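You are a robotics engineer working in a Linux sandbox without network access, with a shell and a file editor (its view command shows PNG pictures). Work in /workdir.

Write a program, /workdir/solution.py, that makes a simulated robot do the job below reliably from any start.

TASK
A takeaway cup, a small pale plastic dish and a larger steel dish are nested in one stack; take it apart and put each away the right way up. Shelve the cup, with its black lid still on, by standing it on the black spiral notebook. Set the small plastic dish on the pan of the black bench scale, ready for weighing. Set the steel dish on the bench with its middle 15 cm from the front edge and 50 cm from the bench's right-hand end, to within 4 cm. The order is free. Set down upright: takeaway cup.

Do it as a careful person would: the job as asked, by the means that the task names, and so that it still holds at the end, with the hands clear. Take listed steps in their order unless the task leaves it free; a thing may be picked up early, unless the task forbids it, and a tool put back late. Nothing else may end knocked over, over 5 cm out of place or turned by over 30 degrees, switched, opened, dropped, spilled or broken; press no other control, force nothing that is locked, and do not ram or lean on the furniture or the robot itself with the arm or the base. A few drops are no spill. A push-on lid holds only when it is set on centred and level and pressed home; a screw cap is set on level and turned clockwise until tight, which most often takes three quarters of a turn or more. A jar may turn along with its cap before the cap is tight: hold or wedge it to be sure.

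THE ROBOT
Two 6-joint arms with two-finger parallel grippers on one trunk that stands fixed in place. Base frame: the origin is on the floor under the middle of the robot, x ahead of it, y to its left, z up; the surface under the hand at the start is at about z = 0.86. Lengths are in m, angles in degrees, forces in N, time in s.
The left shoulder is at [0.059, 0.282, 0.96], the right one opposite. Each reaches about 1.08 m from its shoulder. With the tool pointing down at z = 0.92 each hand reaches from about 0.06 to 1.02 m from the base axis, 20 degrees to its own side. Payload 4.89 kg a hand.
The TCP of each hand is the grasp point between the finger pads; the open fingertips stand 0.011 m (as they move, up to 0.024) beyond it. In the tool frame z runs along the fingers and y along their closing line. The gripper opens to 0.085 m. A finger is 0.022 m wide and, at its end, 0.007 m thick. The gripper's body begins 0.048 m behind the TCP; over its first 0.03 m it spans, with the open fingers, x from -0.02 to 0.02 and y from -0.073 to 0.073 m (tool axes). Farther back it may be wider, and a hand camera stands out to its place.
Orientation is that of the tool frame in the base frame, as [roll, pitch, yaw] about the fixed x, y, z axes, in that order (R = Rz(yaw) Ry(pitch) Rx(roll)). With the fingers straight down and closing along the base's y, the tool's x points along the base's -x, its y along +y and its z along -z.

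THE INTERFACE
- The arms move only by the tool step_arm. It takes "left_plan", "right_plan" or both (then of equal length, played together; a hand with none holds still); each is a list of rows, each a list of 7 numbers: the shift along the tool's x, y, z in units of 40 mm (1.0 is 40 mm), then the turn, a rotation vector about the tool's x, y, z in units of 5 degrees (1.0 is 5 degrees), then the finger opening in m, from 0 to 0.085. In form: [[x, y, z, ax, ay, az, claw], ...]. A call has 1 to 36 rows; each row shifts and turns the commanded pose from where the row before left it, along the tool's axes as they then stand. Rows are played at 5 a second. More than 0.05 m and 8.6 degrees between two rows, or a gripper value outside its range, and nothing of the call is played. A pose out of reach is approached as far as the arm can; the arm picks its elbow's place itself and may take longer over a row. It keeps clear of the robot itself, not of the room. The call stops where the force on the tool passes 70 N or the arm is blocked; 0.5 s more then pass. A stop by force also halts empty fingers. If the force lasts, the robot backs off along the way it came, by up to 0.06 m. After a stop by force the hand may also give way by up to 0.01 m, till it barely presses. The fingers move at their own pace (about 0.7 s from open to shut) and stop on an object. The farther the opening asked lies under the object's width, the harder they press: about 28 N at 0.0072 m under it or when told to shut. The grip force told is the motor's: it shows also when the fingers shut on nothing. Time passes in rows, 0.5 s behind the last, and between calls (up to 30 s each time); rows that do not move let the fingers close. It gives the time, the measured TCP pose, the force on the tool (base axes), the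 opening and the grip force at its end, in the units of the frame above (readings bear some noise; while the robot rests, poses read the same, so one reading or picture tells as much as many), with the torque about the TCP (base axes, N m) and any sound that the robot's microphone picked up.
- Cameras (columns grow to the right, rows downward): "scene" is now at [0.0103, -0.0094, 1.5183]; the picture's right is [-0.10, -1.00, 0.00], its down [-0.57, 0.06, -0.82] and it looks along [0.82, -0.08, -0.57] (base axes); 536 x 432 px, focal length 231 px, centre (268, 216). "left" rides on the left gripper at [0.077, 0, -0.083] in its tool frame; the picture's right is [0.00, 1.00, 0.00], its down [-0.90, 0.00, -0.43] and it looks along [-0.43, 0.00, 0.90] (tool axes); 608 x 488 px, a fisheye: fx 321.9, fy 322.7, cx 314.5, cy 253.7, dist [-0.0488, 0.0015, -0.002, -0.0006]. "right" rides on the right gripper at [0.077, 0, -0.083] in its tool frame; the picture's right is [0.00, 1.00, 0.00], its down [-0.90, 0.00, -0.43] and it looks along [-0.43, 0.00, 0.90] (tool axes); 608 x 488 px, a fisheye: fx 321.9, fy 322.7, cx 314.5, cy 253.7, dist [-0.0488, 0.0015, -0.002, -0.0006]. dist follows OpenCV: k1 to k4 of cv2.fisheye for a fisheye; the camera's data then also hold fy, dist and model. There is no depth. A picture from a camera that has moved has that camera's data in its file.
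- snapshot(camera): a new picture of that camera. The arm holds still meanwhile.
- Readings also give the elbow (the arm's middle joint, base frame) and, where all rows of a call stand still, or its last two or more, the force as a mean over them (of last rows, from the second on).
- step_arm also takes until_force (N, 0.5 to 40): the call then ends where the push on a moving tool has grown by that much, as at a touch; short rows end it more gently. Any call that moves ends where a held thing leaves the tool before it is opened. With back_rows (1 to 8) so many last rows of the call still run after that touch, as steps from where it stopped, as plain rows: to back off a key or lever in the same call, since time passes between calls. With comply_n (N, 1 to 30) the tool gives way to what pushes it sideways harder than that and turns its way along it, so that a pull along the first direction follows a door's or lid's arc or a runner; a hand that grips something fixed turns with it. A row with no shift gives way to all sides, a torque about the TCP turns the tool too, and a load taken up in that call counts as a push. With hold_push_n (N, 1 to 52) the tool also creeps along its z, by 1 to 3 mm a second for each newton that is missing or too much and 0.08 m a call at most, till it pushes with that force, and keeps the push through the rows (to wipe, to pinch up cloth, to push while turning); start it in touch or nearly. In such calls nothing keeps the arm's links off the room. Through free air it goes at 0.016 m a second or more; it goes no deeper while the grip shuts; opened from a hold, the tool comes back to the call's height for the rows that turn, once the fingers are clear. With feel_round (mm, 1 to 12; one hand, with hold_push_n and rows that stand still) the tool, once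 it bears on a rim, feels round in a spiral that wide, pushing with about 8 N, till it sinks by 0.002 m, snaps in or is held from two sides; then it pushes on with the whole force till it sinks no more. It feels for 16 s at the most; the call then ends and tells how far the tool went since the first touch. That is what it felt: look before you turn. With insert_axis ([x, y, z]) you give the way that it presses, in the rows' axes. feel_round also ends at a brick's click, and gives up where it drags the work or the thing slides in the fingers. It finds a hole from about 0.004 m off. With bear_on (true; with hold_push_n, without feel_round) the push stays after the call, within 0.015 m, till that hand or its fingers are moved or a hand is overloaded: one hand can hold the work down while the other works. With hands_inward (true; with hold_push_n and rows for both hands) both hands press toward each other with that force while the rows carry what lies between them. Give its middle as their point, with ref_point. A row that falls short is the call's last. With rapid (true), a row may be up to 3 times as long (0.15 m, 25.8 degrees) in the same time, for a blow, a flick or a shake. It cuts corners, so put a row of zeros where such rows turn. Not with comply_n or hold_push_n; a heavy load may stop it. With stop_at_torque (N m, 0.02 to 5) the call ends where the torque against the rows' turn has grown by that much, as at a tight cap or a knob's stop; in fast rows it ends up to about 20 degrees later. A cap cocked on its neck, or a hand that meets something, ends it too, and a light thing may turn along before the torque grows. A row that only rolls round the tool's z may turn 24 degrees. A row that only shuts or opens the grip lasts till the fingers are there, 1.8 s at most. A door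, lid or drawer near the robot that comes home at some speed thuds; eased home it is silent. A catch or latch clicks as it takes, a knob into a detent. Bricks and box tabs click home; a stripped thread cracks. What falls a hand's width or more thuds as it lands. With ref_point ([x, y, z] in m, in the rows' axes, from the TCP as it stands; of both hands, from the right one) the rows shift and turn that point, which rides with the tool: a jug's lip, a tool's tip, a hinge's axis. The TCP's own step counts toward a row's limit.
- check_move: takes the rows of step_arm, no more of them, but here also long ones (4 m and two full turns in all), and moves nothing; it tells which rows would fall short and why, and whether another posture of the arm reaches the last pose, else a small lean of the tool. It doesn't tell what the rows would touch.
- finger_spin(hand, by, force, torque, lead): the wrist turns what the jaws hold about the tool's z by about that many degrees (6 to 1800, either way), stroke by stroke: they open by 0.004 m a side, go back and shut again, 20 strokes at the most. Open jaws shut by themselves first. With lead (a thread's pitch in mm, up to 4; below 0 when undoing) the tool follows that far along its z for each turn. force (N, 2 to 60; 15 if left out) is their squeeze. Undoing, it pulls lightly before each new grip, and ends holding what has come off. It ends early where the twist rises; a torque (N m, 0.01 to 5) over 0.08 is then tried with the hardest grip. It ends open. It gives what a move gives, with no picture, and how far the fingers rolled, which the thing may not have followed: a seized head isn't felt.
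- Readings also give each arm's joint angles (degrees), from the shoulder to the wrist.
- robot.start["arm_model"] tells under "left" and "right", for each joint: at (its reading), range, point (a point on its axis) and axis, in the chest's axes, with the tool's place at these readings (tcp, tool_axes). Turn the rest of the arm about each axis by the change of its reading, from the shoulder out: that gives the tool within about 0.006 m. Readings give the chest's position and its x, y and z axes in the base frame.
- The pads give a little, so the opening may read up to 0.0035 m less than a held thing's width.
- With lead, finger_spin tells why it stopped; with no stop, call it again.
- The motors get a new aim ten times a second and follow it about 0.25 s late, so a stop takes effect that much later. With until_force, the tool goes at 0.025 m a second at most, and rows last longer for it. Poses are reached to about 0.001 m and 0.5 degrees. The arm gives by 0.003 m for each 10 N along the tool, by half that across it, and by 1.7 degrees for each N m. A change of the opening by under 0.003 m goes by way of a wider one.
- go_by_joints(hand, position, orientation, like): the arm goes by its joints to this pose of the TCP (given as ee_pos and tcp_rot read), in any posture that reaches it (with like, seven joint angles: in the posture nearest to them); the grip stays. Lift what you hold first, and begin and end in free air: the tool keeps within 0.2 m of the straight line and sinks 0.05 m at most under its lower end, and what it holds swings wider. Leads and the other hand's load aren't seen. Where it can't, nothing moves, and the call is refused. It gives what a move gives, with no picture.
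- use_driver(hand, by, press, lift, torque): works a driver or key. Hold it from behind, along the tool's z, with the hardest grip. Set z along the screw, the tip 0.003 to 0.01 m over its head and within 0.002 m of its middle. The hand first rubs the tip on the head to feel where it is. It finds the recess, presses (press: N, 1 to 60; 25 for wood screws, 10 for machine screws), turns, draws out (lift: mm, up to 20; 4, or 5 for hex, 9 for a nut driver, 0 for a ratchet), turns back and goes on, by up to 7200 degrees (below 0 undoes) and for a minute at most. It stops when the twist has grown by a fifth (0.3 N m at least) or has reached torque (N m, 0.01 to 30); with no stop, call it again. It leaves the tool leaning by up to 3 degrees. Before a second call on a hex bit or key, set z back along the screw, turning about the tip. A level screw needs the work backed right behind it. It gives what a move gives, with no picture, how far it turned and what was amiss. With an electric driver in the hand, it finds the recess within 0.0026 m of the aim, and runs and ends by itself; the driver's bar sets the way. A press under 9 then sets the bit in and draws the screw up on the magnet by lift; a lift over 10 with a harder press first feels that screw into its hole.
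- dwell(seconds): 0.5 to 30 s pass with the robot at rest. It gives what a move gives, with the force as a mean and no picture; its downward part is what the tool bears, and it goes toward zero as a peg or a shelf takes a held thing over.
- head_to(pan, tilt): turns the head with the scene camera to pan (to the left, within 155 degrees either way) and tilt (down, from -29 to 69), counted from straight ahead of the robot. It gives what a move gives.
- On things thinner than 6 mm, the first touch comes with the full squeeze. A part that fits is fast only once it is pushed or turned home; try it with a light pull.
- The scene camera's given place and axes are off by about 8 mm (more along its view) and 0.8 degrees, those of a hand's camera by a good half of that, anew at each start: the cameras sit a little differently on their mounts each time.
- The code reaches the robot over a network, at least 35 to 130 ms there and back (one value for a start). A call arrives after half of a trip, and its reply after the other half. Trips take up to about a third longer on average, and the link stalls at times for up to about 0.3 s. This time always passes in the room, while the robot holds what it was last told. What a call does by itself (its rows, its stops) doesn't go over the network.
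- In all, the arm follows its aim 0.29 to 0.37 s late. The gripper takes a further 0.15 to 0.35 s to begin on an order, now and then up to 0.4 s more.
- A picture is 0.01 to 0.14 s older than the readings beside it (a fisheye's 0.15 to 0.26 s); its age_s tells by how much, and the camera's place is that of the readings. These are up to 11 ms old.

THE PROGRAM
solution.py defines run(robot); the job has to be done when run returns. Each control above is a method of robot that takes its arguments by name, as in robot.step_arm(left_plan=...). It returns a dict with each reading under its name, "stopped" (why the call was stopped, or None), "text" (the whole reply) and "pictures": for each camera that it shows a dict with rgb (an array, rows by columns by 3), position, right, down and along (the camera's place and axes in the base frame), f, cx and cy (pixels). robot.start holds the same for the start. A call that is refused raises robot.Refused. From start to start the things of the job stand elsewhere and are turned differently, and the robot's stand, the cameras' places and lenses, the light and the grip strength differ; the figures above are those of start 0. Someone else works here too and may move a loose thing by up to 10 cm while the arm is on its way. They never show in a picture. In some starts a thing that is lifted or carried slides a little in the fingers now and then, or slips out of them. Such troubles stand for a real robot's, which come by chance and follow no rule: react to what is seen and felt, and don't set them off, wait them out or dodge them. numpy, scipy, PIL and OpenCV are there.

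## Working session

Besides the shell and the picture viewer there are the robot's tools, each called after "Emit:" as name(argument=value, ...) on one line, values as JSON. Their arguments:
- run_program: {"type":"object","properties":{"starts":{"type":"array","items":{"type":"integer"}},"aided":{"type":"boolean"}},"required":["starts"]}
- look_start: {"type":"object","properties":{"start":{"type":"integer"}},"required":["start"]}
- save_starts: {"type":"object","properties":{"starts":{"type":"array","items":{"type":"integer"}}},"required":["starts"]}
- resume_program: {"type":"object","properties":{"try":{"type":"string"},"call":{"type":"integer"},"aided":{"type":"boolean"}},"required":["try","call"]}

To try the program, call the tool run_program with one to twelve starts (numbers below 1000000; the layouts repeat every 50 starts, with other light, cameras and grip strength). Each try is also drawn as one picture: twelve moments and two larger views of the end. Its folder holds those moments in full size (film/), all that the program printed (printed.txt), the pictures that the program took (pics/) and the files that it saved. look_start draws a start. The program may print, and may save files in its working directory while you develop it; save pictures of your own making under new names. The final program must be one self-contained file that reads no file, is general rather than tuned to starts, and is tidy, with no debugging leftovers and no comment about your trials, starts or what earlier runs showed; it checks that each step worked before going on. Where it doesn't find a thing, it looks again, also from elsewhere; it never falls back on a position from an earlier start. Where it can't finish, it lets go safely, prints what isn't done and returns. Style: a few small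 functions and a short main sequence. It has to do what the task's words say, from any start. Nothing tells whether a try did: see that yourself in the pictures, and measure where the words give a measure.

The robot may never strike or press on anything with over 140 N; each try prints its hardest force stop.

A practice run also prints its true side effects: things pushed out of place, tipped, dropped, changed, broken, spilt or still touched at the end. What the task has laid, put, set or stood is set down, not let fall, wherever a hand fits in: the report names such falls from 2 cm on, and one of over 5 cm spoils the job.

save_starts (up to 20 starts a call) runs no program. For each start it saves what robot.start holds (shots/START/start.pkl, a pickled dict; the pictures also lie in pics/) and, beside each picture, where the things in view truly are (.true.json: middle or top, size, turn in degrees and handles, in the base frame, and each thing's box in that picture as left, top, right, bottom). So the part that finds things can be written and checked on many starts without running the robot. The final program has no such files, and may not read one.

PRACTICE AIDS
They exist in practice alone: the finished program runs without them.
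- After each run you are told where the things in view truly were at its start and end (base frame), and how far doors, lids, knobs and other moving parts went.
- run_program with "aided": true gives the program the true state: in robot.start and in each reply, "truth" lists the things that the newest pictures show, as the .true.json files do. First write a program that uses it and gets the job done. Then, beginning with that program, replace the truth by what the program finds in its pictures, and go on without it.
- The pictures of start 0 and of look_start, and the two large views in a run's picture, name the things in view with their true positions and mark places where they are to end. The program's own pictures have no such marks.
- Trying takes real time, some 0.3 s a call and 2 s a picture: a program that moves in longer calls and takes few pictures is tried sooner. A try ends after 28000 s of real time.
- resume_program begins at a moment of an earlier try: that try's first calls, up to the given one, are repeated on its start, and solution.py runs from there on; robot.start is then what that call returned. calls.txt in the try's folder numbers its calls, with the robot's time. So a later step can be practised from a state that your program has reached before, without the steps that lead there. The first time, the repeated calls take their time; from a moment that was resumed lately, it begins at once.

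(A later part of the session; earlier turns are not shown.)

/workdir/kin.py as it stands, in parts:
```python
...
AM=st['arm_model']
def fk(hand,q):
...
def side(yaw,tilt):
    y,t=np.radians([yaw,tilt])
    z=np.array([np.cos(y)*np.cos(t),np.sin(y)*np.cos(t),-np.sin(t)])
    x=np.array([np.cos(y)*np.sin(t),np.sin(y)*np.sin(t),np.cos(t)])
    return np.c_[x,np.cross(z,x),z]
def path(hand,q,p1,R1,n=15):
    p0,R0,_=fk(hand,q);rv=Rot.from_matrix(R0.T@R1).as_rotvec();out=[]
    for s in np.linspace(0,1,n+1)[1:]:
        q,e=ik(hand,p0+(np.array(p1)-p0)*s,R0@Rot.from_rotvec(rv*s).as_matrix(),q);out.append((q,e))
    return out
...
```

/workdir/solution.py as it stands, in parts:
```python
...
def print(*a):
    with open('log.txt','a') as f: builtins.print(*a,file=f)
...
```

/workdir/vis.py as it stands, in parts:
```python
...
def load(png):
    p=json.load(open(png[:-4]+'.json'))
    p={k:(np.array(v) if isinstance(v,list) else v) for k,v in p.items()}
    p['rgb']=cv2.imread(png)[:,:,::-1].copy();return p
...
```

View /workdir/v/a.png

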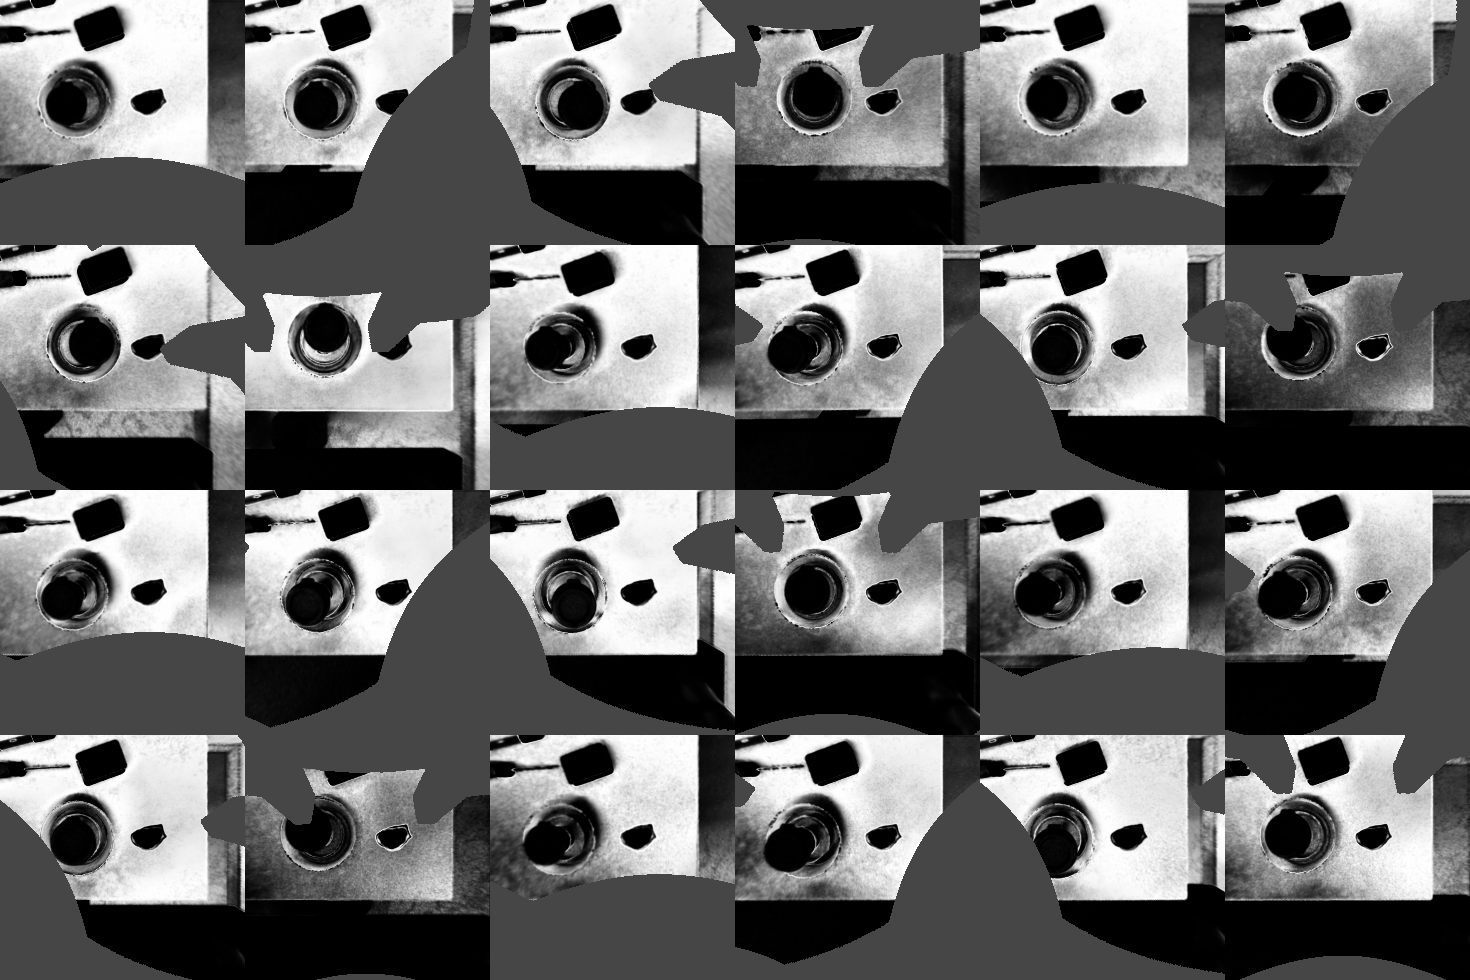

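```bash
cd /workdir && cat kin.py; cat k2.py; grep -h "move\|grip\|\*" runs/006_start30/log.txt | cut -c1-210 | sed -n 14,75p
```

```text
import numpy as np,pickle
from scipy.spatial.transform import Rotation as Rot
from scipy.optimize import least_squares
st=pickle.load(open('/workdir/shots/0/start.pkl','rb'))
AM=st['arm_model']
def fk(hand,q):
    m=AM[hand];R=np.eye(3);t=np.zeros(3);pts=[]
    for i in range(7):
        p=np.array(m['point'][i]);a=np.array(m['axis'][i])
        pts.append(R@p+t+[0,0,.96])
        if np.linalg.norm(a)<.5: continue
        Ri=Rot.from_rotvec(a/np.linalg.norm(a)*np.radians(q[i]-m['at'][i])).as_matrix()
        t=t+R@(p-Ri@p);R=R@Ri
    return R@np.array(m['tcp'])+t+[0,0,.96],R@np.array(m['tool_axes']).T,np.array(pts)
def ik(hand,p,R,q0=None):
    q0=np.array(AM[hand]['at'] if q0 is None else q0,float);idx=[0,1,3,4,5,6]
    def f(x):
        q=q0.copy();q[idx]=x
        pp,RR,_=fk(hand,q)
        return np.r_[(pp-p)*1000,Rot.from_matrix(RR@R.T).as_rotvec()*300]
    r=least_squares(f,q0[idx]);q=q0.copy();q[idx]=r.x
    return q,np.linalg.norm(r.fun)
def side(yaw,tilt):
    y,t=np.radians([yaw,tilt])
    z=np.array([np.cos(y)*np.cos(t),np.sin(y)*np.cos(t),-np.sin(t)])
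    x=np.array([np.cos(y)*np.sin(t),np.sin(y)*np.sin(t),np.cos(t)])
    return np.c_[x,np.cross(z,x),z]
def path(hand,q,p1,R1,n=15):
    p0,R0,_=fk(hand,q);rv=Rot.from_matrix(R0.T@R1).as_rotvec();out=[]
    for s in np.linspace(0,1,n+1)[1:]:
        q,e=ik(hand,p0+(np.array(p1)-p0)*s,R0@Rot.from_rotvec(rv*s).as_matrix(),q);out.append((q,e))
    return out
if __name__=='__main__':
    np.set_printoptions(precision=3,suppress=True,linewidth=200)
    q=np.array(AM['right']['at'])
    for P in [(.35,-.12),(.4,-.17),(.5,-.02),(.45,.03),(.3,-.25),(.3,.0)]:
      for yaw in [45,70,90]:
        q1,e=path('right',q,[*P,.92],side(yaw,25))[-1]
        print(P,yaw,q1.round(0),round(e,1),fk('right',q1)[2][3:].round(2).tolist())
    q1,e=path('right',q,[.4,-.12,.92],side(70,25))[-1]
    q2,e=path('right',q1,[.5,-.2,1.5],side(40,25))[-1];print(q2,e)
    for P in [(.72,-.24),(.888,-.195),(.823,-.087),(.81,-.36),(.95,-.2),(.92,-.1),(.98,-.2)]:
      for yaw in [15,25,35,45]:
        q3,e=path('right',q2,[*P,1.46],side(yaw,25),6)[-1]
        print(P,yaw,q3.round(0),round(e,1),fk('right',q3)[2][3:].round(2).tolist())
from kin import *
np.set_printoptions(precision=3,suppress=True,linewidth=220)
q=np.array(AM['right']['at'])
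for P in [(.35,-.12),(.4,-.17),(.5,-.02),(.45,.03),(.28,-.19),(.3,.0),(.4,-.27),(.45,.13),(.58,0)]:
  for yaw in [100,115,130]:
    R=side(yaw,25);g=np.array([*P,.92])
    q0,e=path('right',q,g-R[:,2]*.1+[0,0,.03],R)[-1]
    q1,e=path('right',q0,g,R,4)[-1]
    print(P,yaw,q0.round(0),q1.round(0),round(e,1),fk('right',q1)[2][3:].round(2).tolist())
move->[ 0.48 -0.16  1.1 ] right t 28.0 [0.48, -0.1599, 1.0991] [-179.9, 0.0, 125.1] F [-0.1, 0.6, -0.6] T [-0.02, -0.03, -0.02] w 0.0853 0.1 q [16.0, -1.9, 0.0, 98.2, 96.3, 90.0, 71.0] None []
move->[ 0.48 -0.16  1.08] right t 31.1 [0.4798, -0.1596, 1.0791] [-179.9, 20.1, -180.0] F [0.5, -0.3, 0.1] T [-0.01, -0.03, 0.0] w 0.0853 0.1 q [19.4, -9.2, 0.0, 114.9, 124.7, 96.6, 18.3] None []
move->[ 0.4  -0.16  1.08] right t 33.5 [0.3999, -0.1598, 1.0797] [179.9, -20.1, -179.9] F [-0.1, 0.1, 0.0] T [0.03, 0.01, 0.0] w 0.0853 0.1 q [15.9, -0.8, 0.0, 97.3, 77.2, 84.6, 14.9] None []
move->[ 0.43 -0.07  1.06] right t 35.4 [0.4304, -0.07, 1.059] [-180.0, 0.1, -179.8] F [0.1, -0.2, 0.4] T [-0.01, -0.02, 0.02] w 0.0853 0.0 q [28.2, 1.2, 0.0, 101.2, 102.4, 90.1, 28.0] None []
move->[ 0.4372 -0.1722  1.0307] right t 39.6 [0.4371, -0.1722, 1.0299] [179.9, -65.0, 110.1] F [-0.2, 0.7, 0.8] T [-0.01, 0.0, 0.01] w 0.0853 0.0 q [-11.9, 2.4, 0.0, 114.5, 68.3, 39.7, 34.1] None []
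move->[ 0.4217 -0.1296  0.9496] right t 41.5 [0.4214, -0.1295, 0.9497] [179.9, -65.0, 110.2] F [-0.3, 0.4, -0.3] T [-0.01, 0.0, 0.03] w 0.0853 0.0 q [-6.6, 7.9, 0.0, 123.6, 87.6, 35.9, 40.1] None []
move->[ 0.4  -0.07  0.92] right t 43.8 [0.3996, -0.0701, 0.9197] [179.9, -65.0, 110.2] F [-0.8, 1.4, -0.4] T [0.06, 0.02, -0.03] w 0.0853 0.1 q [1.4, 11.1, 0.0, 128.5, 105.2, 30.9, 51.3] None []
      * takeaway cup [0.4, -0.069, 0.915] -90.0 0 [0.878, 0.951]
grip right t 46.1 [0.3997, -0.0702, 0.9198] [179.8, -65.1, 110.2] F [-0.9, -0.2, 3.3] T [0.04, 0.03, -0.02] w 0.0645 26.6 q [1.3, 11.1, 0.0, 128.5, 105.1, 30.8, 51.2] None []
      * takeaway cup [0.399, -0.069, 0.915] -90.0 0 [0.878, 0.951]
move->[ 0.3997 -0.0702  0.9598] right t 48.1 [0.3998, -0.0703, 0.9594] [179.8, -65.0, 110.2] F [-0.3, -0.4, -0.1] T [0.02, 0.01, 0.03] w 0.0645 26.3 q [1.3, 6.2, 0.0, 126.2, 97.9, 30.9, 51.2] None []
      * takeaway cup [0.399, -0.069, 0.954] -90.0 0 [0.917, 0.991]
move->[ 0.3998 -0.0703  1.0194] right t 50.0 [0.3995, -0.0709, 1.0191] [179.9, -65.0, 110.2] F [0.3, 0.0, -0.2] T [-0.02, 0.02, 0.0] w 0.0645 26.5 q [1.3, 0.3, 0.0, 121.5, 87.3, 30.9, 51.1] None []
      * takeaway cup [0.399, -0.069, 1.014] -90.0 0 [0.977, 1.051]
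move->[ 0.57  -0.255  1.5  ] right t 54.0 [0.5701, -0.2556, 1.4982] [-179.9, -65.0, 33.4] F [0.1, -0.8, 0.2] T [-0.04, -0.02, 0.01] w 0.0645 26.5 q [-16.4, -16.2, 0.0, 83.5, 121.3, 46.1, 153.3] None []
      * takeaway cup [0.571, -0.255, 1.493] -166.0 0 [1.456, 1.53]
move->[ 0.703  -0.1667  1.465 ] right t 56.6 [0.7037, -0.1668, 1.4641] [-179.9, -64.9, 33.4] F [-0.5, 0.1, -0.2] T [-0.02, -0.01, -0.01] w 0.0645 26.8 q [-0.2, 4.2, 0.0, 71.7, 136.6, 59.8, 164.2] None []
      * takeaway cup [0.705, -0.166, 1.459] -166.0 0 [1.422, 1.496]
move->[ 0.823 -0.087  1.46 ] right t 58.9 [0.8228, -0.0873, 1.4593] [-179.9, -64.9, 33.4] F [0.2, 0.8, -0.3] T [-0.03, 0.03, 0.02] w 0.0645 27.0 q [7.5, 26.1, 0.0, 44.2, 132.9, 66.5, 168.3] None []
      * takeaway cup [0.824, -0.086, 1.454] -166.0 0 [1.417, 1.491]
move->[ 0.823 -0.087  1.45 ] right t 60.4 [0.8228, -0.0874, 1.4488] [-179.9, -64.9, 33.4] F [-0.4, 0.3, 0.6] T [0.03, 0.0, -0.02] w 0.0645 27.0 q [7.5, 25.5, 0.0, 46.8, 134.8, 66.5, 168.3] None []
      * takeaway cup [0.824, -0.087, 1.444] -166.0 0 [1.407, 1.481]
move->[ 0.823 -0.087  1.43 ] right t 62.5 [0.8225, -0.0871, 1.4408] [-180.0, -65.0, 33.5] F [0.4, -0.8, 0.6] T [-0.04, 0.04, 0.02] w 0.0645 27.0 q [7.5, 25.0, 0.0, 48.7, 136.3, 66.6, 168.4] stopped in row 7 (ri
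      * takeaway cup [0.824, -0.086, 1.436] -166.0 0 [1.399, 1.473]
grip right t 64.8 [0.8225, -0.0871, 1.4408] [-180.0, -65.0, 33.5] F [0.1, -0.6, -0.5] T [0.04, -0.02, 0.0] w 0.0854 0.1 q [7.5, 25.0, 0.0, 48.7, 136.3, 66.6, 168.4] None []
      * takeaway cup [0.824, -0.086, 1.436] -166.0 0 [1.399, 1.472]
move->[ 0.7621 -0.1272  1.4746] right t 67.1 [0.7633, -0.1275, 1.4746] [-180.0, -65.0, 33.5] F [0.3, -0.5, 0.4] T [0.01, -0.03, -0.01] w 0.0854 0.1 q [4.1, 15.1, 0.0, 57.2, 134.2, 63.6, 166.6] None []
move->[ 0.57  -0.255  1.5  ] right t 69.6 [0.5719, -0.2548, 1.5007] [-179.9, -65.0, 33.5] F [-0.4, 0.7, -0.2] T [0.0, -0.01, -0.02] w 0.0854 0.0 q [-16.2, -15.8, 0.0, 82.8, 121.2, 46.3, 153.5] None []
move->[ 0.42 -0.42  1.2 ] right t 75.3 [0.4212, -0.4198, 1.2004] [179.9, 0.0, 180.0] F [0.1, 0.7, 0.4] T [-0.01, -0.01, 0.01] w 0.0854 0.1 q [-21.8, -20.3, 0.0, 97.9, 77.6, 89.9, -21.8] None []
move->[ 0.43 -0.07  1.  ] left t 78.6 [0.4288, -0.0717, 0.9986] [-179.9, 0.0, 179.9] F [0.5, -0.5, -0.6] T [-0.03, -0.01, -0.02] w 0.0853 0.0 q [40.5, 17.5, 0.0, 91.1, 108.7, 89.9, 40.4] None []
move->[ 0.4   -0.022  0.94 ] left t 80.5 [0.3983, -0.023, 0.9397] [-179.8, -0.1, 179.9] F [-0.1, 0.7, -0.1] T [0.0, -0.02, 0.01] w 0.0177 0.1 q [38.6, 13.4, 0.0, 105.8, 119.3, 89.8, 38.5] None []
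move->[ 0.4   -0.022  0.906] left t 82.9 [0.3988, -0.0238, 0.9095] [-179.8, -0.1, 179.9] F [0.8, 0.1, -0.7] T [0.0, 0.02, 0.01] w 0.0177 0.0 q [38.7, 15.8, 0.0, 107.9, 123.7, 89.8, 38.5] stopped in row 7 (left 
      * mint dish [0.4, -0.069, 0.885] -89.0 0 [0.874, 0.896]
      * steel parts dish [0.4, -0.069, 0.881] -89.0 0 [0.86, 0.902]
grip left t 84.9 [0.3986, -0.0236, 0.9102] [-179.8, -0.1, 179.9] F [-0.3, 0.2, 0.3] T [0.0, 0.0, 0.01] w 0.0054 24.9 q [38.7, 15.7, 0.0, 107.9, 123.7, 89.8, 38.5] None []
      * mint dish [0.399, -0.071, 0.885] -92.0 0 [0.874, 0.896]
move->[ 0.3986 -0.0236  0.9552] left t 87.1 [0.3983, -0.0231, 0.9551] [-179.8, -0.1, 179.9] F [-0.2, 0.3, 0.1] T [-0.03, 0.04, -0.01] w 0.0 21.1 q [38.7, 12.4, 0.0, 104.6, 117.0, 89.8, 38.5] stopped in row 7 (l
      * mint dish [0.399, -0.07, 0.885] -91.0 0 [0.874, 0.896]
move->[0.45  0.238 0.952] left t 90.2 [0.4495, 0.2378, 0.9532] [-179.8, -0.1, 179.9] F [-0.5, 0.6, -0.1] T [0.02, 0.0, -0.04] w 0.0 21.7 q [6.8, -4.8, 0.0, 123.5, 118.6, 89.8, 6.7] None []
move->[0.655 0.238 0.952] left t 92.7 [0.6556, 0.2375, 0.9542] [-179.8, -0.1, 179.9] F [-0.4, 0.1, -0.3] T [0.0, 0.02, -0.05] w 0.0 21.4 q [4.5, 20.8, 0.0, 93.4, 114.2, 89.8, 4.4] None []
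move->[0.755 0.238 0.94 ] left t 94.8 [0.7554, 0.2383, 0.941] [-179.8, -0.1, 179.9] F [-0.8, 0.4, -0.1] T [0.03, 0.01, 0.03] w 0.0 20.9 q [3.8, 33.8, 0.0, 75.6, 109.3, 89.8, 3.7] None []
move->[0.755 0.238 0.912] left t 98.5 [0.7552, 0.2381, 0.913] [-179.8, -0.1, 179.9] F [0.5, -0.1, -0.3] T [0.05, -0.01, -0.02] w 0.0 21.5 q [3.9, 35.2, 0.0, 77.7, 112.8, 89.8, 3.7] None []
grip left t 100.7 [0.7551, 0.238, 0.9133] [-179.8, -0.1, 179.9] F [-0.3, -1.2, 1.4] T [0.02, 0.01, 0.0] w 0.0163 0.1 q [3.9, 35.2, 0.0, 77.7, 112.8, 89.8, 3.7] None []
move->[0.7551 0.238  0.9533] left t 102.9 [0.7548, 0.2391, 0.9541] [-179.8, -0.1, 179.9] F [-0.9, 0.3, 0.4] T [-0.01, 0.01, 0.01] w 0.0163 0.1 q [3.8, 33.1, 0.0, 74.6, 107.7, 89.8, 3.7] None []
move->[0.755 0.19  1.   ] left t 105.1 [0.7552, 0.1916, 1.0004] [-179.8, 0.1, 179.9] F [-0.3, 0.0, 0.2] T [0.0, 0.0, 0.01] w 0.0853 0.1 q [7.6, 33.4, 0.0, 67.3, 100.7, 89.8, 7.5] None []
move->[0.45 0.19 1.  ] left t 108.0 [0.4506, 0.1898, 1.001] [-179.8, 0.1, 179.9] F [0.7, -0.9, 1.4] T [0.0, 0.03, 0.0] w 0.0853 0.0 q [13.2, -4.5, 0.0, 115.6, 111.2, 89.8, 13.1] None []
move->[ 0.43  -0.069  1.   ] left t 110.5 [0.4301, -0.0695, 0.9997] [-179.8, 0.1, 179.9] F [-0.9, -0.6, 0.3] T [0.01, 0.02, 0.04] w 0.0853 0.0 q [40.3, 17.3, 0.0, 91.2, 108.6, 89.9, 40.2] None []
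move->[0.4    0.0172 0.9426] left t 113.1 [0.4005, 0.0176, 0.9434] [-160.0, 0.0, 179.9] F [-0.7, -0.3, 0.2] T [0.02, -0.01, 0.04] w 0.0246 0.1 q [26.5, 4.2, 0.0, 121.6, 134.9, 72.2, 27.9] None []
move->[0.4    0.0035 0.905 ] left t 115.8 [0.4004, 0.0041, 0.9063] [-160.1, 0.0, 179.9] F [-0.3, 0.7, 0.5] T [0.0, -0.01, 0.0] w 0.0246 0.0 q [28.1, 9.2, 0.0, 122.9, 141.7, 72.5, 29.5] None []
      * mint dish [0.399, -0.072, 0.885] -92.0 0 [0.874, 0.896]
grip left t 118.0 [0.4003, 0.0041, 0.9061] [-160.1, 0.0, 179.9] F [0.0, 0.8, -0.2] T [0.02, -0.01, -0.01] w 0.0053 25.5 q [28.1, 9.2, 0.0, 122.9, 141.7, 72.5, 29.5] None []
      * mint dish [0.399, -0.073, 0.885] -92.0 0 [0.874, 0.896]
      * steel parts dish [0.4, -0.07, 0.881] -89.0 0 [0.86, 0.902]
move->[0.4003 0.0041 0.9241] left t 119.9 [0.401, 0.0045, 0.9249] [-160.0, 0.0, 179.9] F [-0.5, 0.2, -4.8] T [0.22, -0.01, 0.01] w 0.0053 24.9 q [28.0, 7.2, 0.0, 121.7, 138.6, 72.4, 29.4] None []
      * mint dish [0.399, -0.072, 0.903] -91.0 1 [0.891, 0.915]
      * steel parts dish [0.401, -0.069, 0.899] -89.0 1 [0.877, 0.921]
move->[0.4    0.2025 0.923 ] left t 122.6 [0.4003, 0.2036, 0.9238] [-160.0, 0.1, 179.9] F [0.4, 1.2, -3.5] T [0.23, 0.01, 0.02] w 0.0053 25.2 q [0.0, -10.9, 0.0, 136.1, 125.3, 70.0, -0.2] None []
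      * mint dish [0.399, 0.127, 0.902] -91.0 1 [0.89, 0.913]
      * steel parts dish [0.4, 0.13, 0.898] -89.0 1 [0.876, 0.92]
move->[0.4    0.2025 0.895 ] left t 125.8 [0.401, 0.2028, 0.906] [-159.8, 0.1, 179.9] F [0.1, 0.3, -2.7] T [0.13, 0.0, 0.04] w 0.0053 25.7 q [-0.1, -8.7, 0.0, 137.7, 129.0, 69.8, -0.2] stopped in row 12 (left h
      * mint dish [0.399, 0.126, 0.885] -91.0 0 [0.874, 0.896]
      * steel parts dish [0.401, 0.129, 0.881] -89.0 0 [0.86, 0.902]
```

```bash
cd /workdir && for r in runs/00[3-6]_*; do f=$r/log.txt; [ -f $f ] || f=$r/printed.txt; echo $r $(grep "\* mint" $f | sed 's/.*\] [-0-9.]* \([0-9]*\) \[\(.*\),.*/\1@\2/' | tr '\n' ' ') '|' $(grep "\* steel" $f | sed 's/.*\] [-0-9.]* \([0-9]*\) \[\(.*\),.*/\1@\2/' | tr '\n' ' ') '|' $(grep "\* takeaway" $f | sed 's/.*\] [-0-9.]* \([0-9]*\) \[\(.*\),.*/\1/' | tr '\n' ' '); done; grep -h "move\|grip\|\*" runs/006_start7/log.txt | cut -c1-150 | sed -n 20,38p
```

```text
runs/003_start0 | |
runs/004_start0 0@0.874 0@0.874 0@0.919 0@0.919 0@0.918 0@0.905 0@0.889 | 0@0.86 2@0.858 6@0.864 6@0.865 4@0.857 0@0.86 | 0 0 0 0 2 2 2 1 0
runs/005_start1 0@0.874 0@0.874 0@0.92 0@0.918 0@0.916 0@0.906 0@0.889 0@0.889 | 0@0.86 0@0.86 1@0.875 1@0.877 0@0.86 | 0 0 0 0 0 0 1 1 1 0 0
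runs/005_start2 0@0.874 0@0.874 0@0.874 0@0.918 0@0.911 0@0.913 0@0.899 0@0.889 | 0@0.86 0@0.86 0@0.86 1@0.877 1@0.877 1@0.877 0@0.86 | 0 0 0 0 0 0 0 0 0 0 0
runs/005_start22 0@0.874 0@0.874 0@0.874 0@0.919 0@0.909 0@0.91 0@0.91 0@0.899 0@0.889 | 0@0.86 0@0.86 0@0.86 0@0.877 0@0.877 0@0.877 0@0.86 | 0 0 0 0 0 1 1 1 1 1 0 0
runs/005_start3 0@0.874 0@0.874 0@0.874 0@0.919 0@0.912 0@0.912 0@0.903 0@0.889 | 0@0.86 0@0.86 0@0.86 1@0.876 1@0.876 1@0.878 0@0.86 | 0 0 0 0 0 1 1 2 2 2 2 0
runs/005_start5 0@0.874 0@0.874 0@0.918 0@0.915 0@0.915 0@0.915 0@0.905 0@0.889 | 0@0.86 0@0.86 1@0.875 1@0.877 0@0.86 0@0.86 | 0 0 0 0 1 1 1 1 0 0
runs/005_start6 0@0.874 0@0.874 0@0.874 0@0.919 0@0.916 0@0.916 0@0.904 0@0.889 | 0@0.86 0@0.86 0@0.86 0@0.877 0@0.877 0@0.877 0@0.86 | 0 0 0 0 0 0 0 0 0 0 0
runs/006_start10 0@0.874 0@0.874 0@0.874 0@0.918 0@0.915 0@0.914 0@0.904 0@0.904 0@0.889 | 0@0.86 0@0.86 0@0.86 1@0.876 0@0.877 0@0.86 | 0 0 0 0 0 0 0 0 0 0
runs/006_start12 0@0.874 0@0.874 0@0.874 0@0.919 0@0.915 0@0.917 0@0.906 0@0.889 | 0@0.86 0@0.86 0@0.86 1@0.874 0@0.877 0@0.86 | 0 0 0 0 0 1 1 1 1 0 0
runs/006_start14 0@0.874 0@0.874 0@0.874 0@0.92 0@0.921 0@0.919 0@0.908 0@0.889 | 0@0.86 0@0.86 0@0.86 0@0.877 0@0.876 0@0.86 | 0 0 0 0 0 0 0 0 0 0 0
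runs/006_start16 0@0.874 0@0.874 0@0.874 0@0.92 0@0.917 0@0.918 0@0.905 0@0.889 | 0@0.86 0@0.86 1@0.875 1@0.876 0@0.86 | 0 0 0 0 0 1 1 1 1 1 1 0
runs/006_start19 0@0.874 0@0.874 0@0.874 0@0.919 0@0.916 0@0.917 0@0.905 0@0.889 | 0@0.86 0@0.86 0@0.876 0@0.86 | 0 0 0 0 0 0 0 0 0 0 0
runs/006_start20 0@0.874 0@0.874 0@0.919 0@0.916 0@0.916 0@0.904 0@0.904 0@0.889 | 0@0.86 0@0.877 0@0.878 0@0.86 | 0 0 0 0 0 0 0 0 0 0 0
runs/006_start30 0@0.874 0@0.874 0@0.874 0@0.874 0@0.874 0@0.874 1@0.891 1@0.89 0@0.874 | 0@0.86 0@0.86 0@0.86 1@0.877 1@0.876 0@0.86 | 0 0 0 0 0 0 0 0 0 0 0
runs/006_start32 0@0.874 0@0.874 0@0.874 0@0.92 0@0.918 0@0.918 0@0.918 0@0.907 0@0.889 | 0@0.86 0@0.86 1@0.875 1@0.877 0@0.86 | 0 0 0 0 0 0 0 0 0 0 0
runs/006_start4 0@0.874 0@0.874 0@0.874 0@0.921 0@0.919 0@0.917 0@0.905 0@0.889 | 0@0.86 0@0.86 0@0.86 1@0.876 1@0.877 1@0.877 0@0.86 | 0 0 0 0 0 0 1 0 0 0 0 0
runs/006_start7 0@0.874 0@0.874 0@0.874 0@0.918 0@0.912 0@0.912 0@0.899 0@0.889 | 0@0.86 0@0.86 0@0.86 1@0.876 0@0.878 0@0.86 | 0 0 0 1 1 1 1 1 2 2 2 0
runs/006_start8 0@0.874 0@0.874 0@0.874 0@0.92 0@0.914 0@0.914 1@0.902 0@0.889 | 0@0.86 0@0.86 0@0.877 0@0.879 0@0.86 | 0 0 0 0 0 2 2 2 2 1 0
runs/006_start9 0@0.874 0@0.874 0@0.921 0@0.919 0@0.916 0@0.905 0@0.889 | 0@0.86 0@0.86 1@0.876 0@0.877 0@0.86 | 0 0 0 0 0 0 0 0 0 0 0 0
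move->[ 0.35 -0.07  0.92] right t 41.7 [0.35, -0.0703, 0.9197] [-179.7, -65.0, 109.9] F [-0.6, 0.4, 0.0] T [0.01, -0.02, -0.03] w 0.085 0.1 q [1.5, 5.
      * takeaway cup [0.349, -0.069, 0.915] -90.0 0 [0.878, 0.951]
grip right t 44.1 [0.35, -0.0703, 0.9199] [-179.8, -65.1, 109.9] F [-1.0, 0.7, 0.5] T [0.01, 0.03, 0.02] w 0.0645 36.7 q [1.5, 5.4, 0.0, 135.6, 106.5,
      * takeaway cup [0.349, -0.069, 0.915] -90.0 0 [0.878, 0.952]
move->[ 0.35   -0.0703  0.9599] right t 46.0 [0.3503, -0.0699, 0.9583] [-179.8, -65.1, 109.9] F [-0.2, -0.2, 0.4] T [-0.01, 0.03, 0.0] w 0.064 35.1 q 
      * takeaway cup [0.35, -0.068, 0.954] -90.0 1 [0.917, 0.992]
move->[ 0.3503 -0.0699  1.0183] right t 47.8 [0.3497, -0.0695, 1.0168] [-179.8, -65.1, 109.9] F [0.2, 1.2, -0.7] T [-0.01, 0.03, 0.02] w 0.064 35.4 q 
      * takeaway cup [0.349, -0.067, 1.013] -90.0 1 [0.975, 1.05]
move->[ 0.52   -0.3081  1.5   ] right t 51.9 [0.5186, -0.3076, 1.4989] [179.3, -65.0, 29.1] F [-0.8, 0.7, 0.2] T [0.01, -0.02, -0.04] w 0.0628 31.9 q 
      * takeaway cup [0.522, -0.305, 1.497] -172.0 1 [1.459, 1.534]
      * takeaway cup [0.522, -0.306, 1.497] -172.0 1 [1.459, 1.534]
move->[ 0.601  -0.2641  1.465 ] right t 54.0 [0.5999, -0.2646, 1.4647] [-179.6, -65.2, 28.1] F [-0.3, -0.3, -0.9] T [0.01, -0.02, 0.0] w 0.0628 31.7 q
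      * takeaway cup [0.603, -0.263, 1.463] -172.0 1 [1.426, 1.5]
move->[ 0.721 -0.199  1.46 ] right t 56.2 [0.7226, -0.1991, 1.4573] [179.7, -65.0, 28.8] F [0.1, 0.0, 0.3] T [-0.02, -0.02, -0.01] w 0.0601 35.9 q [-2
      * takeaway cup [0.729, -0.196, 1.462] -174.0 2 [1.424, 1.501]
move->[ 0.721 -0.199  1.45 ] right t 57.6 [0.7214, -0.1992, 1.4476] [179.7, -65.0, 28.8] F [0.0, -0.3, -0.2] T [0.0, 0.0, 0.0] w 0.0601 36.1 q [-2.2, 
      * takeaway cup [0.728, -0.196, 1.453] -174.0 2 [1.414, 1.491]
move->[ 0.721 -0.199  1.43 ] right t 60.6 [0.7214, -0.2002, 1.4315] [179.7, -65.1, 28.8] F [0.3, -0.3, 1.5] T [0.02, -0.06, 0.02] w 0.0601 36.0 q [-2.
      * takeaway cup [0.728, -0.197, 1.437] -174.0 2 [1.398, 1.475]
```

```bash
cd /workdir && cat > k3.py <<'EOF'
from kin import *
np.set_printoptions(precision=3,suppress=True,linewidth=220)
q=np.array(AM['right']['at'])
def go(q,p,R,tag):
    o=path('right',q,p,R,10);qs=np.array([a for a,e in o])
    print(tag,np.round(p,2),o[-1][0].round(0),'err %.1f'%max(e for a,e in o),'minw2 %.0f'%qs[:,5].min(),'maxelb %.0f'%qs[:,3].max(),fk('right',o[-1][0])[2][4:].round(2).tolist());return o[-1][0]
q=go(q,[.4,-.16,1.08],side(180,70),'cal')
for F,E,nb in((.2,-.47,(.69,-.40)),(.2,-.27,(.69,.02)),(.35,-.37,(.93,-.1)),(.3,-.47,(.92,-.38))):
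    yaw=np.degrees(np.arctan2(nb[1]+.42,nb[0]-.06))+15;S=side(yaw,27);u=S[:,2]*[1,1,0]/S[0,2]
    st=np.array([*nb,1.5])-u*(nb[0]-F-.32)
    q1=go(q,st,S,'stand');q2=go(q1,[*nb,1.44],S,'place')
    V=side(110,45);q3=go(q1,np.array([F+.15,E+.3,.95])-.16*V[:,2],V,'view');go(q1,[.42,-.48,1.2],side(80,45),'rest');print()
EOF
python k3.py
```

```text
cal [ 0.4  -0.16  1.08] [16. -1.  0. 97. 77. 85. 15.] err 0.0 minw2 85 maxelb 97 [[0.43, -0.31, 1.34], [0.39, -0.19, 1.34], [0.45, -0.16, 1.21]]
stand [ 0.52 -0.45  1.5 ] [-50. -25.   0.  84.  96.  35. 133.] err 0.0 minw2 30 maxelb 96 [[0.17, -0.53, 1.55], [0.26, -0.45, 1.55], [0.4, -0.49, 1.56]]
place [ 0.69 -0.4   1.44] [-24.  -5.   0.  82. 134.  54. 159.] err 0.0 minw2 37 maxelb 86 [[0.38, -0.56, 1.47], [0.43, -0.44, 1.47], [0.57, -0.44, 1.5]]
view [ 0.39 -0.28  1.06] [-23. -14.   0. 116.  68.  59.  37.] err 0.0 minw2 30 maxelb 116 [[0.32, -0.52, 1.29], [0.37, -0.41, 1.29], [0.42, -0.37, 1.16]]
rest [ 0.42 -0.48  1.2 ] [-54. -12.   0.  95.  47.  60.  36.] err 0.0 minw2 31 maxelb 95 [[0.24, -0.66, 1.43], [0.34, -0.58, 1.43], [0.4, -0.58, 1.3]]

stand [ 0.52 -0.18  1.5 ] [-11. -17.   0.  80. 107.  39. 141.] err 0.0 minw2 34 maxelb 93 [[0.29, -0.46, 1.54], [0.31, -0.33, 1.54], [0.44, -0.28, 1.56]]
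place [0.69 0.02 1.44] [ 15.  16.   0.  60. 134.  60. 163.] err 0.0 minw2 42 maxelb 80 [[0.53, -0.28, 1.46], [0.5, -0.16, 1.46], [0.61, -0.08, 1.5]]
view [ 0.39 -0.08  1.06] [  7.  -8.   0. 117.  96.  46.  72.] err 0.0 minw2 35 maxelb 117 [[0.37, -0.38, 1.26], [0.35, -0.25, 1.26], [0.42, -0.17, 1.16]]
rest [ 0.42 -0.48  1.2 ] [-54. -12.   0.  95.  47.  60.  36.] err 0.0 minw2 32 maxelb 95 [[0.24, -0.66, 1.43], [0.34, -0.58, 1.43], [0.4, -0.58, 1.3]]

stand [ 0.67 -0.28  1.5 ] [-16.  -2.   0.  70. 119.  46. 150.] err 0.0 minw2 35 maxelb 92 [[0.4, -0.51, 1.53], [0.43, -0.39, 1.53], [0.57, -0.36, 1.56]]
place [ 0.93 -0.1   1.44] [  5.  53.   0.  -0. 113.  63. 166.] err 9.5 minw2 48 maxelb 67 [[0.71, -0.36, 1.45], [0.7, -0.23, 1.45], [0.82, -0.17, 1.5]]
view [ 0.54 -0.18  1.06] [-5.  8.  0. 98. 83. 50. 56.] err 0.0 minw2 35 maxelb 98 [[0.49, -0.45, 1.27], [0.51, -0.33, 1.27], [0.57, -0.27, 1.16]]
rest [ 0.42 -0.48  1.2 ] [-54. -12.   0.  95.  47.  60.  36.] err 0.0 minw2 34 maxelb 95 [[0.24, -0.66, 1.43], [0.34, -0.58, 1.43], [0.4, -0.58, 1.3]]

stand [ 0.62 -0.48  1.5 ] [-40. -10.   0.  76. 113.  41. 145.] err 0.0 minw2 32 maxelb 95 [[0.28, -0.59, 1.54], [0.36, -0.5, 1.54], [0.5, -0.51, 1.56]]
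place [ 0.92 -0.38  1.44] [-14.  32.   0.  37. 128.  62. 164.] err 0.0 minw2 44 maxelb 75 [[0.63, -0.56, 1.46], [0.66, -0.43, 1.46], [0.8, -0.42, 1.5]]
view [ 0.49 -0.28  1.06] [-18.   1.   0. 104.  73.  56.  42.] err 0.0 minw2 33 maxelb 104 [[0.43, -0.53, 1.29], [0.47, -0.41, 1.29], [0.52, -0.37, 1.16]]
rest [ 0.42 -0.48  1.2 ] [-54. -12.   0.  95.  47.  60.  36.] err 0.0 minw2 33 maxelb 95 [[0.24, -0.66, 1.43], [0.34, -0.58, 1.43], [0.4, -0.58, 1.3]]
```

```bash
cd /workdir && for r in runs/00[5-6]_*; do f=$r/log.txt; [ -f $f ] || f=$r/printed.txt; echo $r $(grep "0.906 *\] left" $f | head -1| sed 's/ T .* q \[[^]]*\]//' | cut -c1-170); done; grep -n "SNAP m1" -B3 -A12 runs/005_start22/printed.txt | cut -c1-330
```

```text
runs/005_start1 move->[ 0.4 -0.122 0.906] left t 81.3 [0.3995, -0.1238, 0.909] [-179.9, -0.2, -180.0] F [-0.1, -1.7, -0.8] stopped in row 7 (left hand): the force on the tool changed
runs/005_start2 move->[ 0.4 -0.072 0.906] left t 78.8 [0.4018, -0.0719, 0.9152] [179.9, -0.1, -179.8] F [-0.6, -0.6, -0.6] stopped in row 7 (left hand): the force on the tool changed
runs/005_start22 move->[ 0.45 -0.072 0.906] left t 83.1 [0.4486, -0.0709, 0.9159] [-179.8, -0.2, -179.9] F [0.5, 0.2, -0.2] stopped in row 7 (left hand): the force on the tool changed b
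runs/005_start3 move->[ 0.45 -0.122 0.906] left t 83.7 [0.4508, -0.1224, 0.9114] [-180.0, 0.1, 179.9] F [-0.6, -0.3, -0.2] stopped in row 7 (left hand): the force on the tool changed b
runs/005_start5 move->[0.5 0.028 0.906] left t 81.0 [0.4996, 0.0272, 0.9118] [-179.9, -0.3, 179.9] F [-0.6, -2.0, -0.3] stopped in row 7 (left hand): the force on the tool changed by a
runs/005_start6 move->[ 0.35 -0.072 0.906] left t 77.2 [0.3498, -0.0735, 0.9105] [179.9, -0.1, 179.9] F [0.1, -0.1, 0.0] stopped in row 7 (left hand): the force on the tool changed by
runs/006_start10 move->[ 0.4 -0.022 0.906] left t 77.6 [0.4023, -0.023, 0.9102] [179.7, -0.2, 179.8] F [0.1, 0.7, -0.8] stopped in row 7 (left hand): the force on the tool changed by a
runs/006_start12 move->[ 0.45 -0.022 0.906] left t 80.8 [0.4512, -0.0241, 0.9094] [179.8, -0.1, -179.9] F [0.5, -0.2, 0.3] stopped in row 7 (left hand): the force on the tool changed by
runs/006_start14 move->[ 0.4 -0.022 0.906] left t 81.2 [0.4004, -0.0245, 0.907] [-179.9, -0.1, -179.8] F [-0.8, -0.8, -0.5] stopped in row 7 (left hand): the force on the tool changed
runs/006_start16 move->[ 0.35 -0.072 0.906] left t 79.6 [0.3496, -0.0734, 0.9088] [179.9, -0.1, -179.9] F [0.2, -0.5, -1.0] stopped in row 7 (left hand): the force on the tool changed b
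runs/006_start19 move->[ 0.35 -0.072 0.906] left t 79.7 [0.3541, -0.0742, 0.9091] [-179.9, -0.1, -179.7] F [-1.0, -0.1, 1.0] stopped in row 7 (left hand): the force on the tool changed
runs/006_start20 move->[ 0.35 -0.072 0.906] left t 81.1 [0.3512, -0.0738, 0.9099] [-180.0, -0.1, -179.8] F [0.0, 0.2, -0.9] stopped in row 7 (left hand): the force on the tool changed b
runs/006_start30 move->[ 0.4 -0.022 0.906] left t 82.9 [0.3988, -0.0238, 0.9095] [-179.8, -0.1, 179.9] F [0.8, 0.1, -0.7] stopped in row 7 (left hand): the force on the tool changed by
runs/006_start32 move->[0.45 0.078 0.906] left t 79.0 [0.4497, 0.0762, 0.9085] [-179.9, -0.2, 179.9] F [1.3, -2.3, 0.1] stopped in row 7 (left hand): the force on the tool changed by as
runs/006_start4 move->[ 0.45 -0.072 0.906] left t 81.0 [0.4487, -0.0733, 0.9105] [180.0, -0.2, 179.8] F [0.2, 0.1, 0.3] stopped in row 7 (left hand): the force on the tool changed by a
runs/006_start7 move->[ 0.35 -0.022 0.906] left t 80.3 [0.3476, -0.0224, 0.9147] [179.9, 0.1, 179.8] F [0.1, 0.5, -0.5] stopped in row 7 (left hand): the force on the tool changed by a
runs/006_start8 move->[ 0.35 -0.072 0.906] left t 82.1 [0.3493, -0.0726, 0.9105] [179.9, -0.2, 179.9] F [0.8, 0.3, 1.2] stopped in row 7 (left hand): the force on the tool changed by a
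runs/006_start9 move->[ 0.4 -0.072 0.906] left t 79.2 [0.398, -0.0738, 0.9097] [-179.7, -0.1, 179.9] F [1.9, -1.5, 1.5] stopped in row 7 (left hand): the force on the tool changed by
65-move->[ 0.48 -0.12  1.  ] left t 79.1 [0.4787, -0.1195, 0.9993] [-179.8, 0.0, -179.9] F [0.0, -0.3, 0.3] T [-0.01, 0.03, -0.01] w 0.0853 0.0 q [40.8, 26.5, 0.0, 78.1, 104.7, 89.9, 40.9] None []
66-SNAP m0
67-move->[ 0.45  -0.072  0.94 ] left t 81.0 [0.4494, -0.0717, 0.9377] [-179.8, -0.1, -179.9] F [0.7, -0.1, 0.2] T [0.02, 0.0, 0.0] w 0.0184 0.2 q [39.2, 22.2, 0.0, 94.1, 116.4, 89.7, 39.2] None []
68:SNAP m1
69-move->[ 0.45  -0.072  0.906] left t 83.1 [0.4486, -0.0709, 0.9159] [-179.8, -0.2, -179.9] F [0.5, 0.2, -0.2] T [0.02, -0.02, 0.02] w 0.0184 0.0 q [39.2, 23.5, 0.0, 95.8, 119.3, 89.7, 39.3] stopped in row 7 (left hand): the force on the tool changed by as much as was asked; the commanded pose now lies on the row's line, as far
70-      * mint dish [0.45, -0.118, 0.885] -90.0 0 [0.874, 0.896]
71-      * steel parts dish [0.45, -0.118, 0.881] -90.0 0 [0.86, 0.902]
72-grip left t 85.3 [0.4484, -0.0711, 0.9162] [-179.8, -0.2, -179.9] F [-0.2, -0.3, -0.1] T [0.05, 0.03, 0.01] w 0.0058 25.1 q [39.2, 23.5, 0.0, 95.8, 119.3, 89.7, 39.3] None []
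73-      * mint dish [0.448, -0.118, 0.885] -92.0 0 [0.874, 0.896]
74-move->[ 0.4484 -0.0711  0.9612] left t 87.5 [0.4478, -0.0726, 0.9616] [-179.8, -0.2, -179.9] F [0.2, -0.7, -1.7] T [0.09, 0.03, 0.01] w 0.0058 25.1 q [39.4, 20.9, 0.0, 92.2, 113.1, 89.8, 39.4] None []
75-      * mint dish [0.448, -0.12, 0.93] -92.0 0 [0.919, 0.941]
76-SNAP m3
77-move->[0.5   0.188 0.952] left t 90.5 [0.4997, 0.1865, 0.9517] [-179.8, -0.1, -179.9] F [0.3, -0.4, -0.9] T [0.04, 0.04, -0.01] w 0.0058 25.2 q [12.3, 4.9, 0.0, 114.0, 118.8, 89.8, 12.3] None []
78-      * mint dish [0.5, 0.139, 0.921] -92.0 0 [0.909, 0.932]
79-move->[0.705 0.188 0.952] left t 93.1 [0.7065, 0.1874, 0.953] [-179.8, -0.1, -179.9] F [-0.4, 0.9, -0.3] T [0.02, 0.02, 0.0] w 0.0058 25.6 q [8.5, 29.1, 0.0, 81.3, 110.2, 89.8, 8.5] None []
80-      * mint dish [0.706, 0.14, 0.921] -92.0 0 [0.91, 0.933]
```

```bash
cd /workdir && cat runs/*/log.txt runs/*/printed.txt | grep -o "stopped in.*" | sed 's/row [0-9]*/row N/; s/(left hand)\|(right hand)//' | sort | uniq -c | cut -c1-600; python -c "
import pickle
r=pickle.load(open('runs/006_start7/top.pkl','rb'));print(r.keys(),{k:v for k,v in r['pictures']['right'].items() if k!='rgb'})"
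```

```text
      1 stopped in row N : the arm was blocked (hand on something outside); the commanded pose is now the measured one []
      1 stopped in row N : the force on the tool changed by as much as was asked; the commanded pose now lies on the row's line, as far along as the tool got ["stopped in row 10 (left hand): the force on the tool changed by as much as was asked; the commanded pose now lies on the row's line, as far along as the tool got"]
      1 stopped in row N : the force on the tool changed by as much as was asked; the commanded pose now lies on the row's line, as far along as the tool got ["stopped in row 11 (right hand): the force on the tool changed by as much as was asked; the commanded pose now lies on the row's line, as far along as the tool got"]
      1 stopped in row N : the force on the tool changed by as much as was asked; the commanded pose now lies on the row's line, as far along as the tool got ["stopped in row 13 (left hand): the force on the tool changed by as much as was asked; the commanded pose now lies on the row's line, as far along as the tool got"]
      1 stopped in row N : the force on the tool changed by as much as was asked; the commanded pose now lies on the row's line, as far along as the tool got ["stopped in row 8 (left hand): the force on the tool changed by as much as was asked; the commanded pose now lies on the row's line, as far along as the tool got"]
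     70 stopped in row N : the force on the tool changed by as much as was asked; the commanded pose now lies on the row's line, as far along as the tool got []
      2 stopped in row N : the held thing left the tool; the commanded pose is now the measured one []
dict_keys(['stopped', 'text', 'taken', 'truth', 'pictures']) {'position': array([ 0.3039, -0.068 ,  1.1431]), 'right': array([-1.9e-03,  1.0e+00, -3.0e-04]), 'down': array([0.9021, 0.0019, 0.4316]), 'along': array([ 4.316e-01,  6.000e-04, -9.021e-01]), 'f': 321.9, 'cx': 314.5, 'cy': 253.7, 'fy': 322.7, 'dist': array([-0.0488,  0.0015, -0.002 , -0.0006]), 'model': 'fisheye', 'age_s': 0.248}
```

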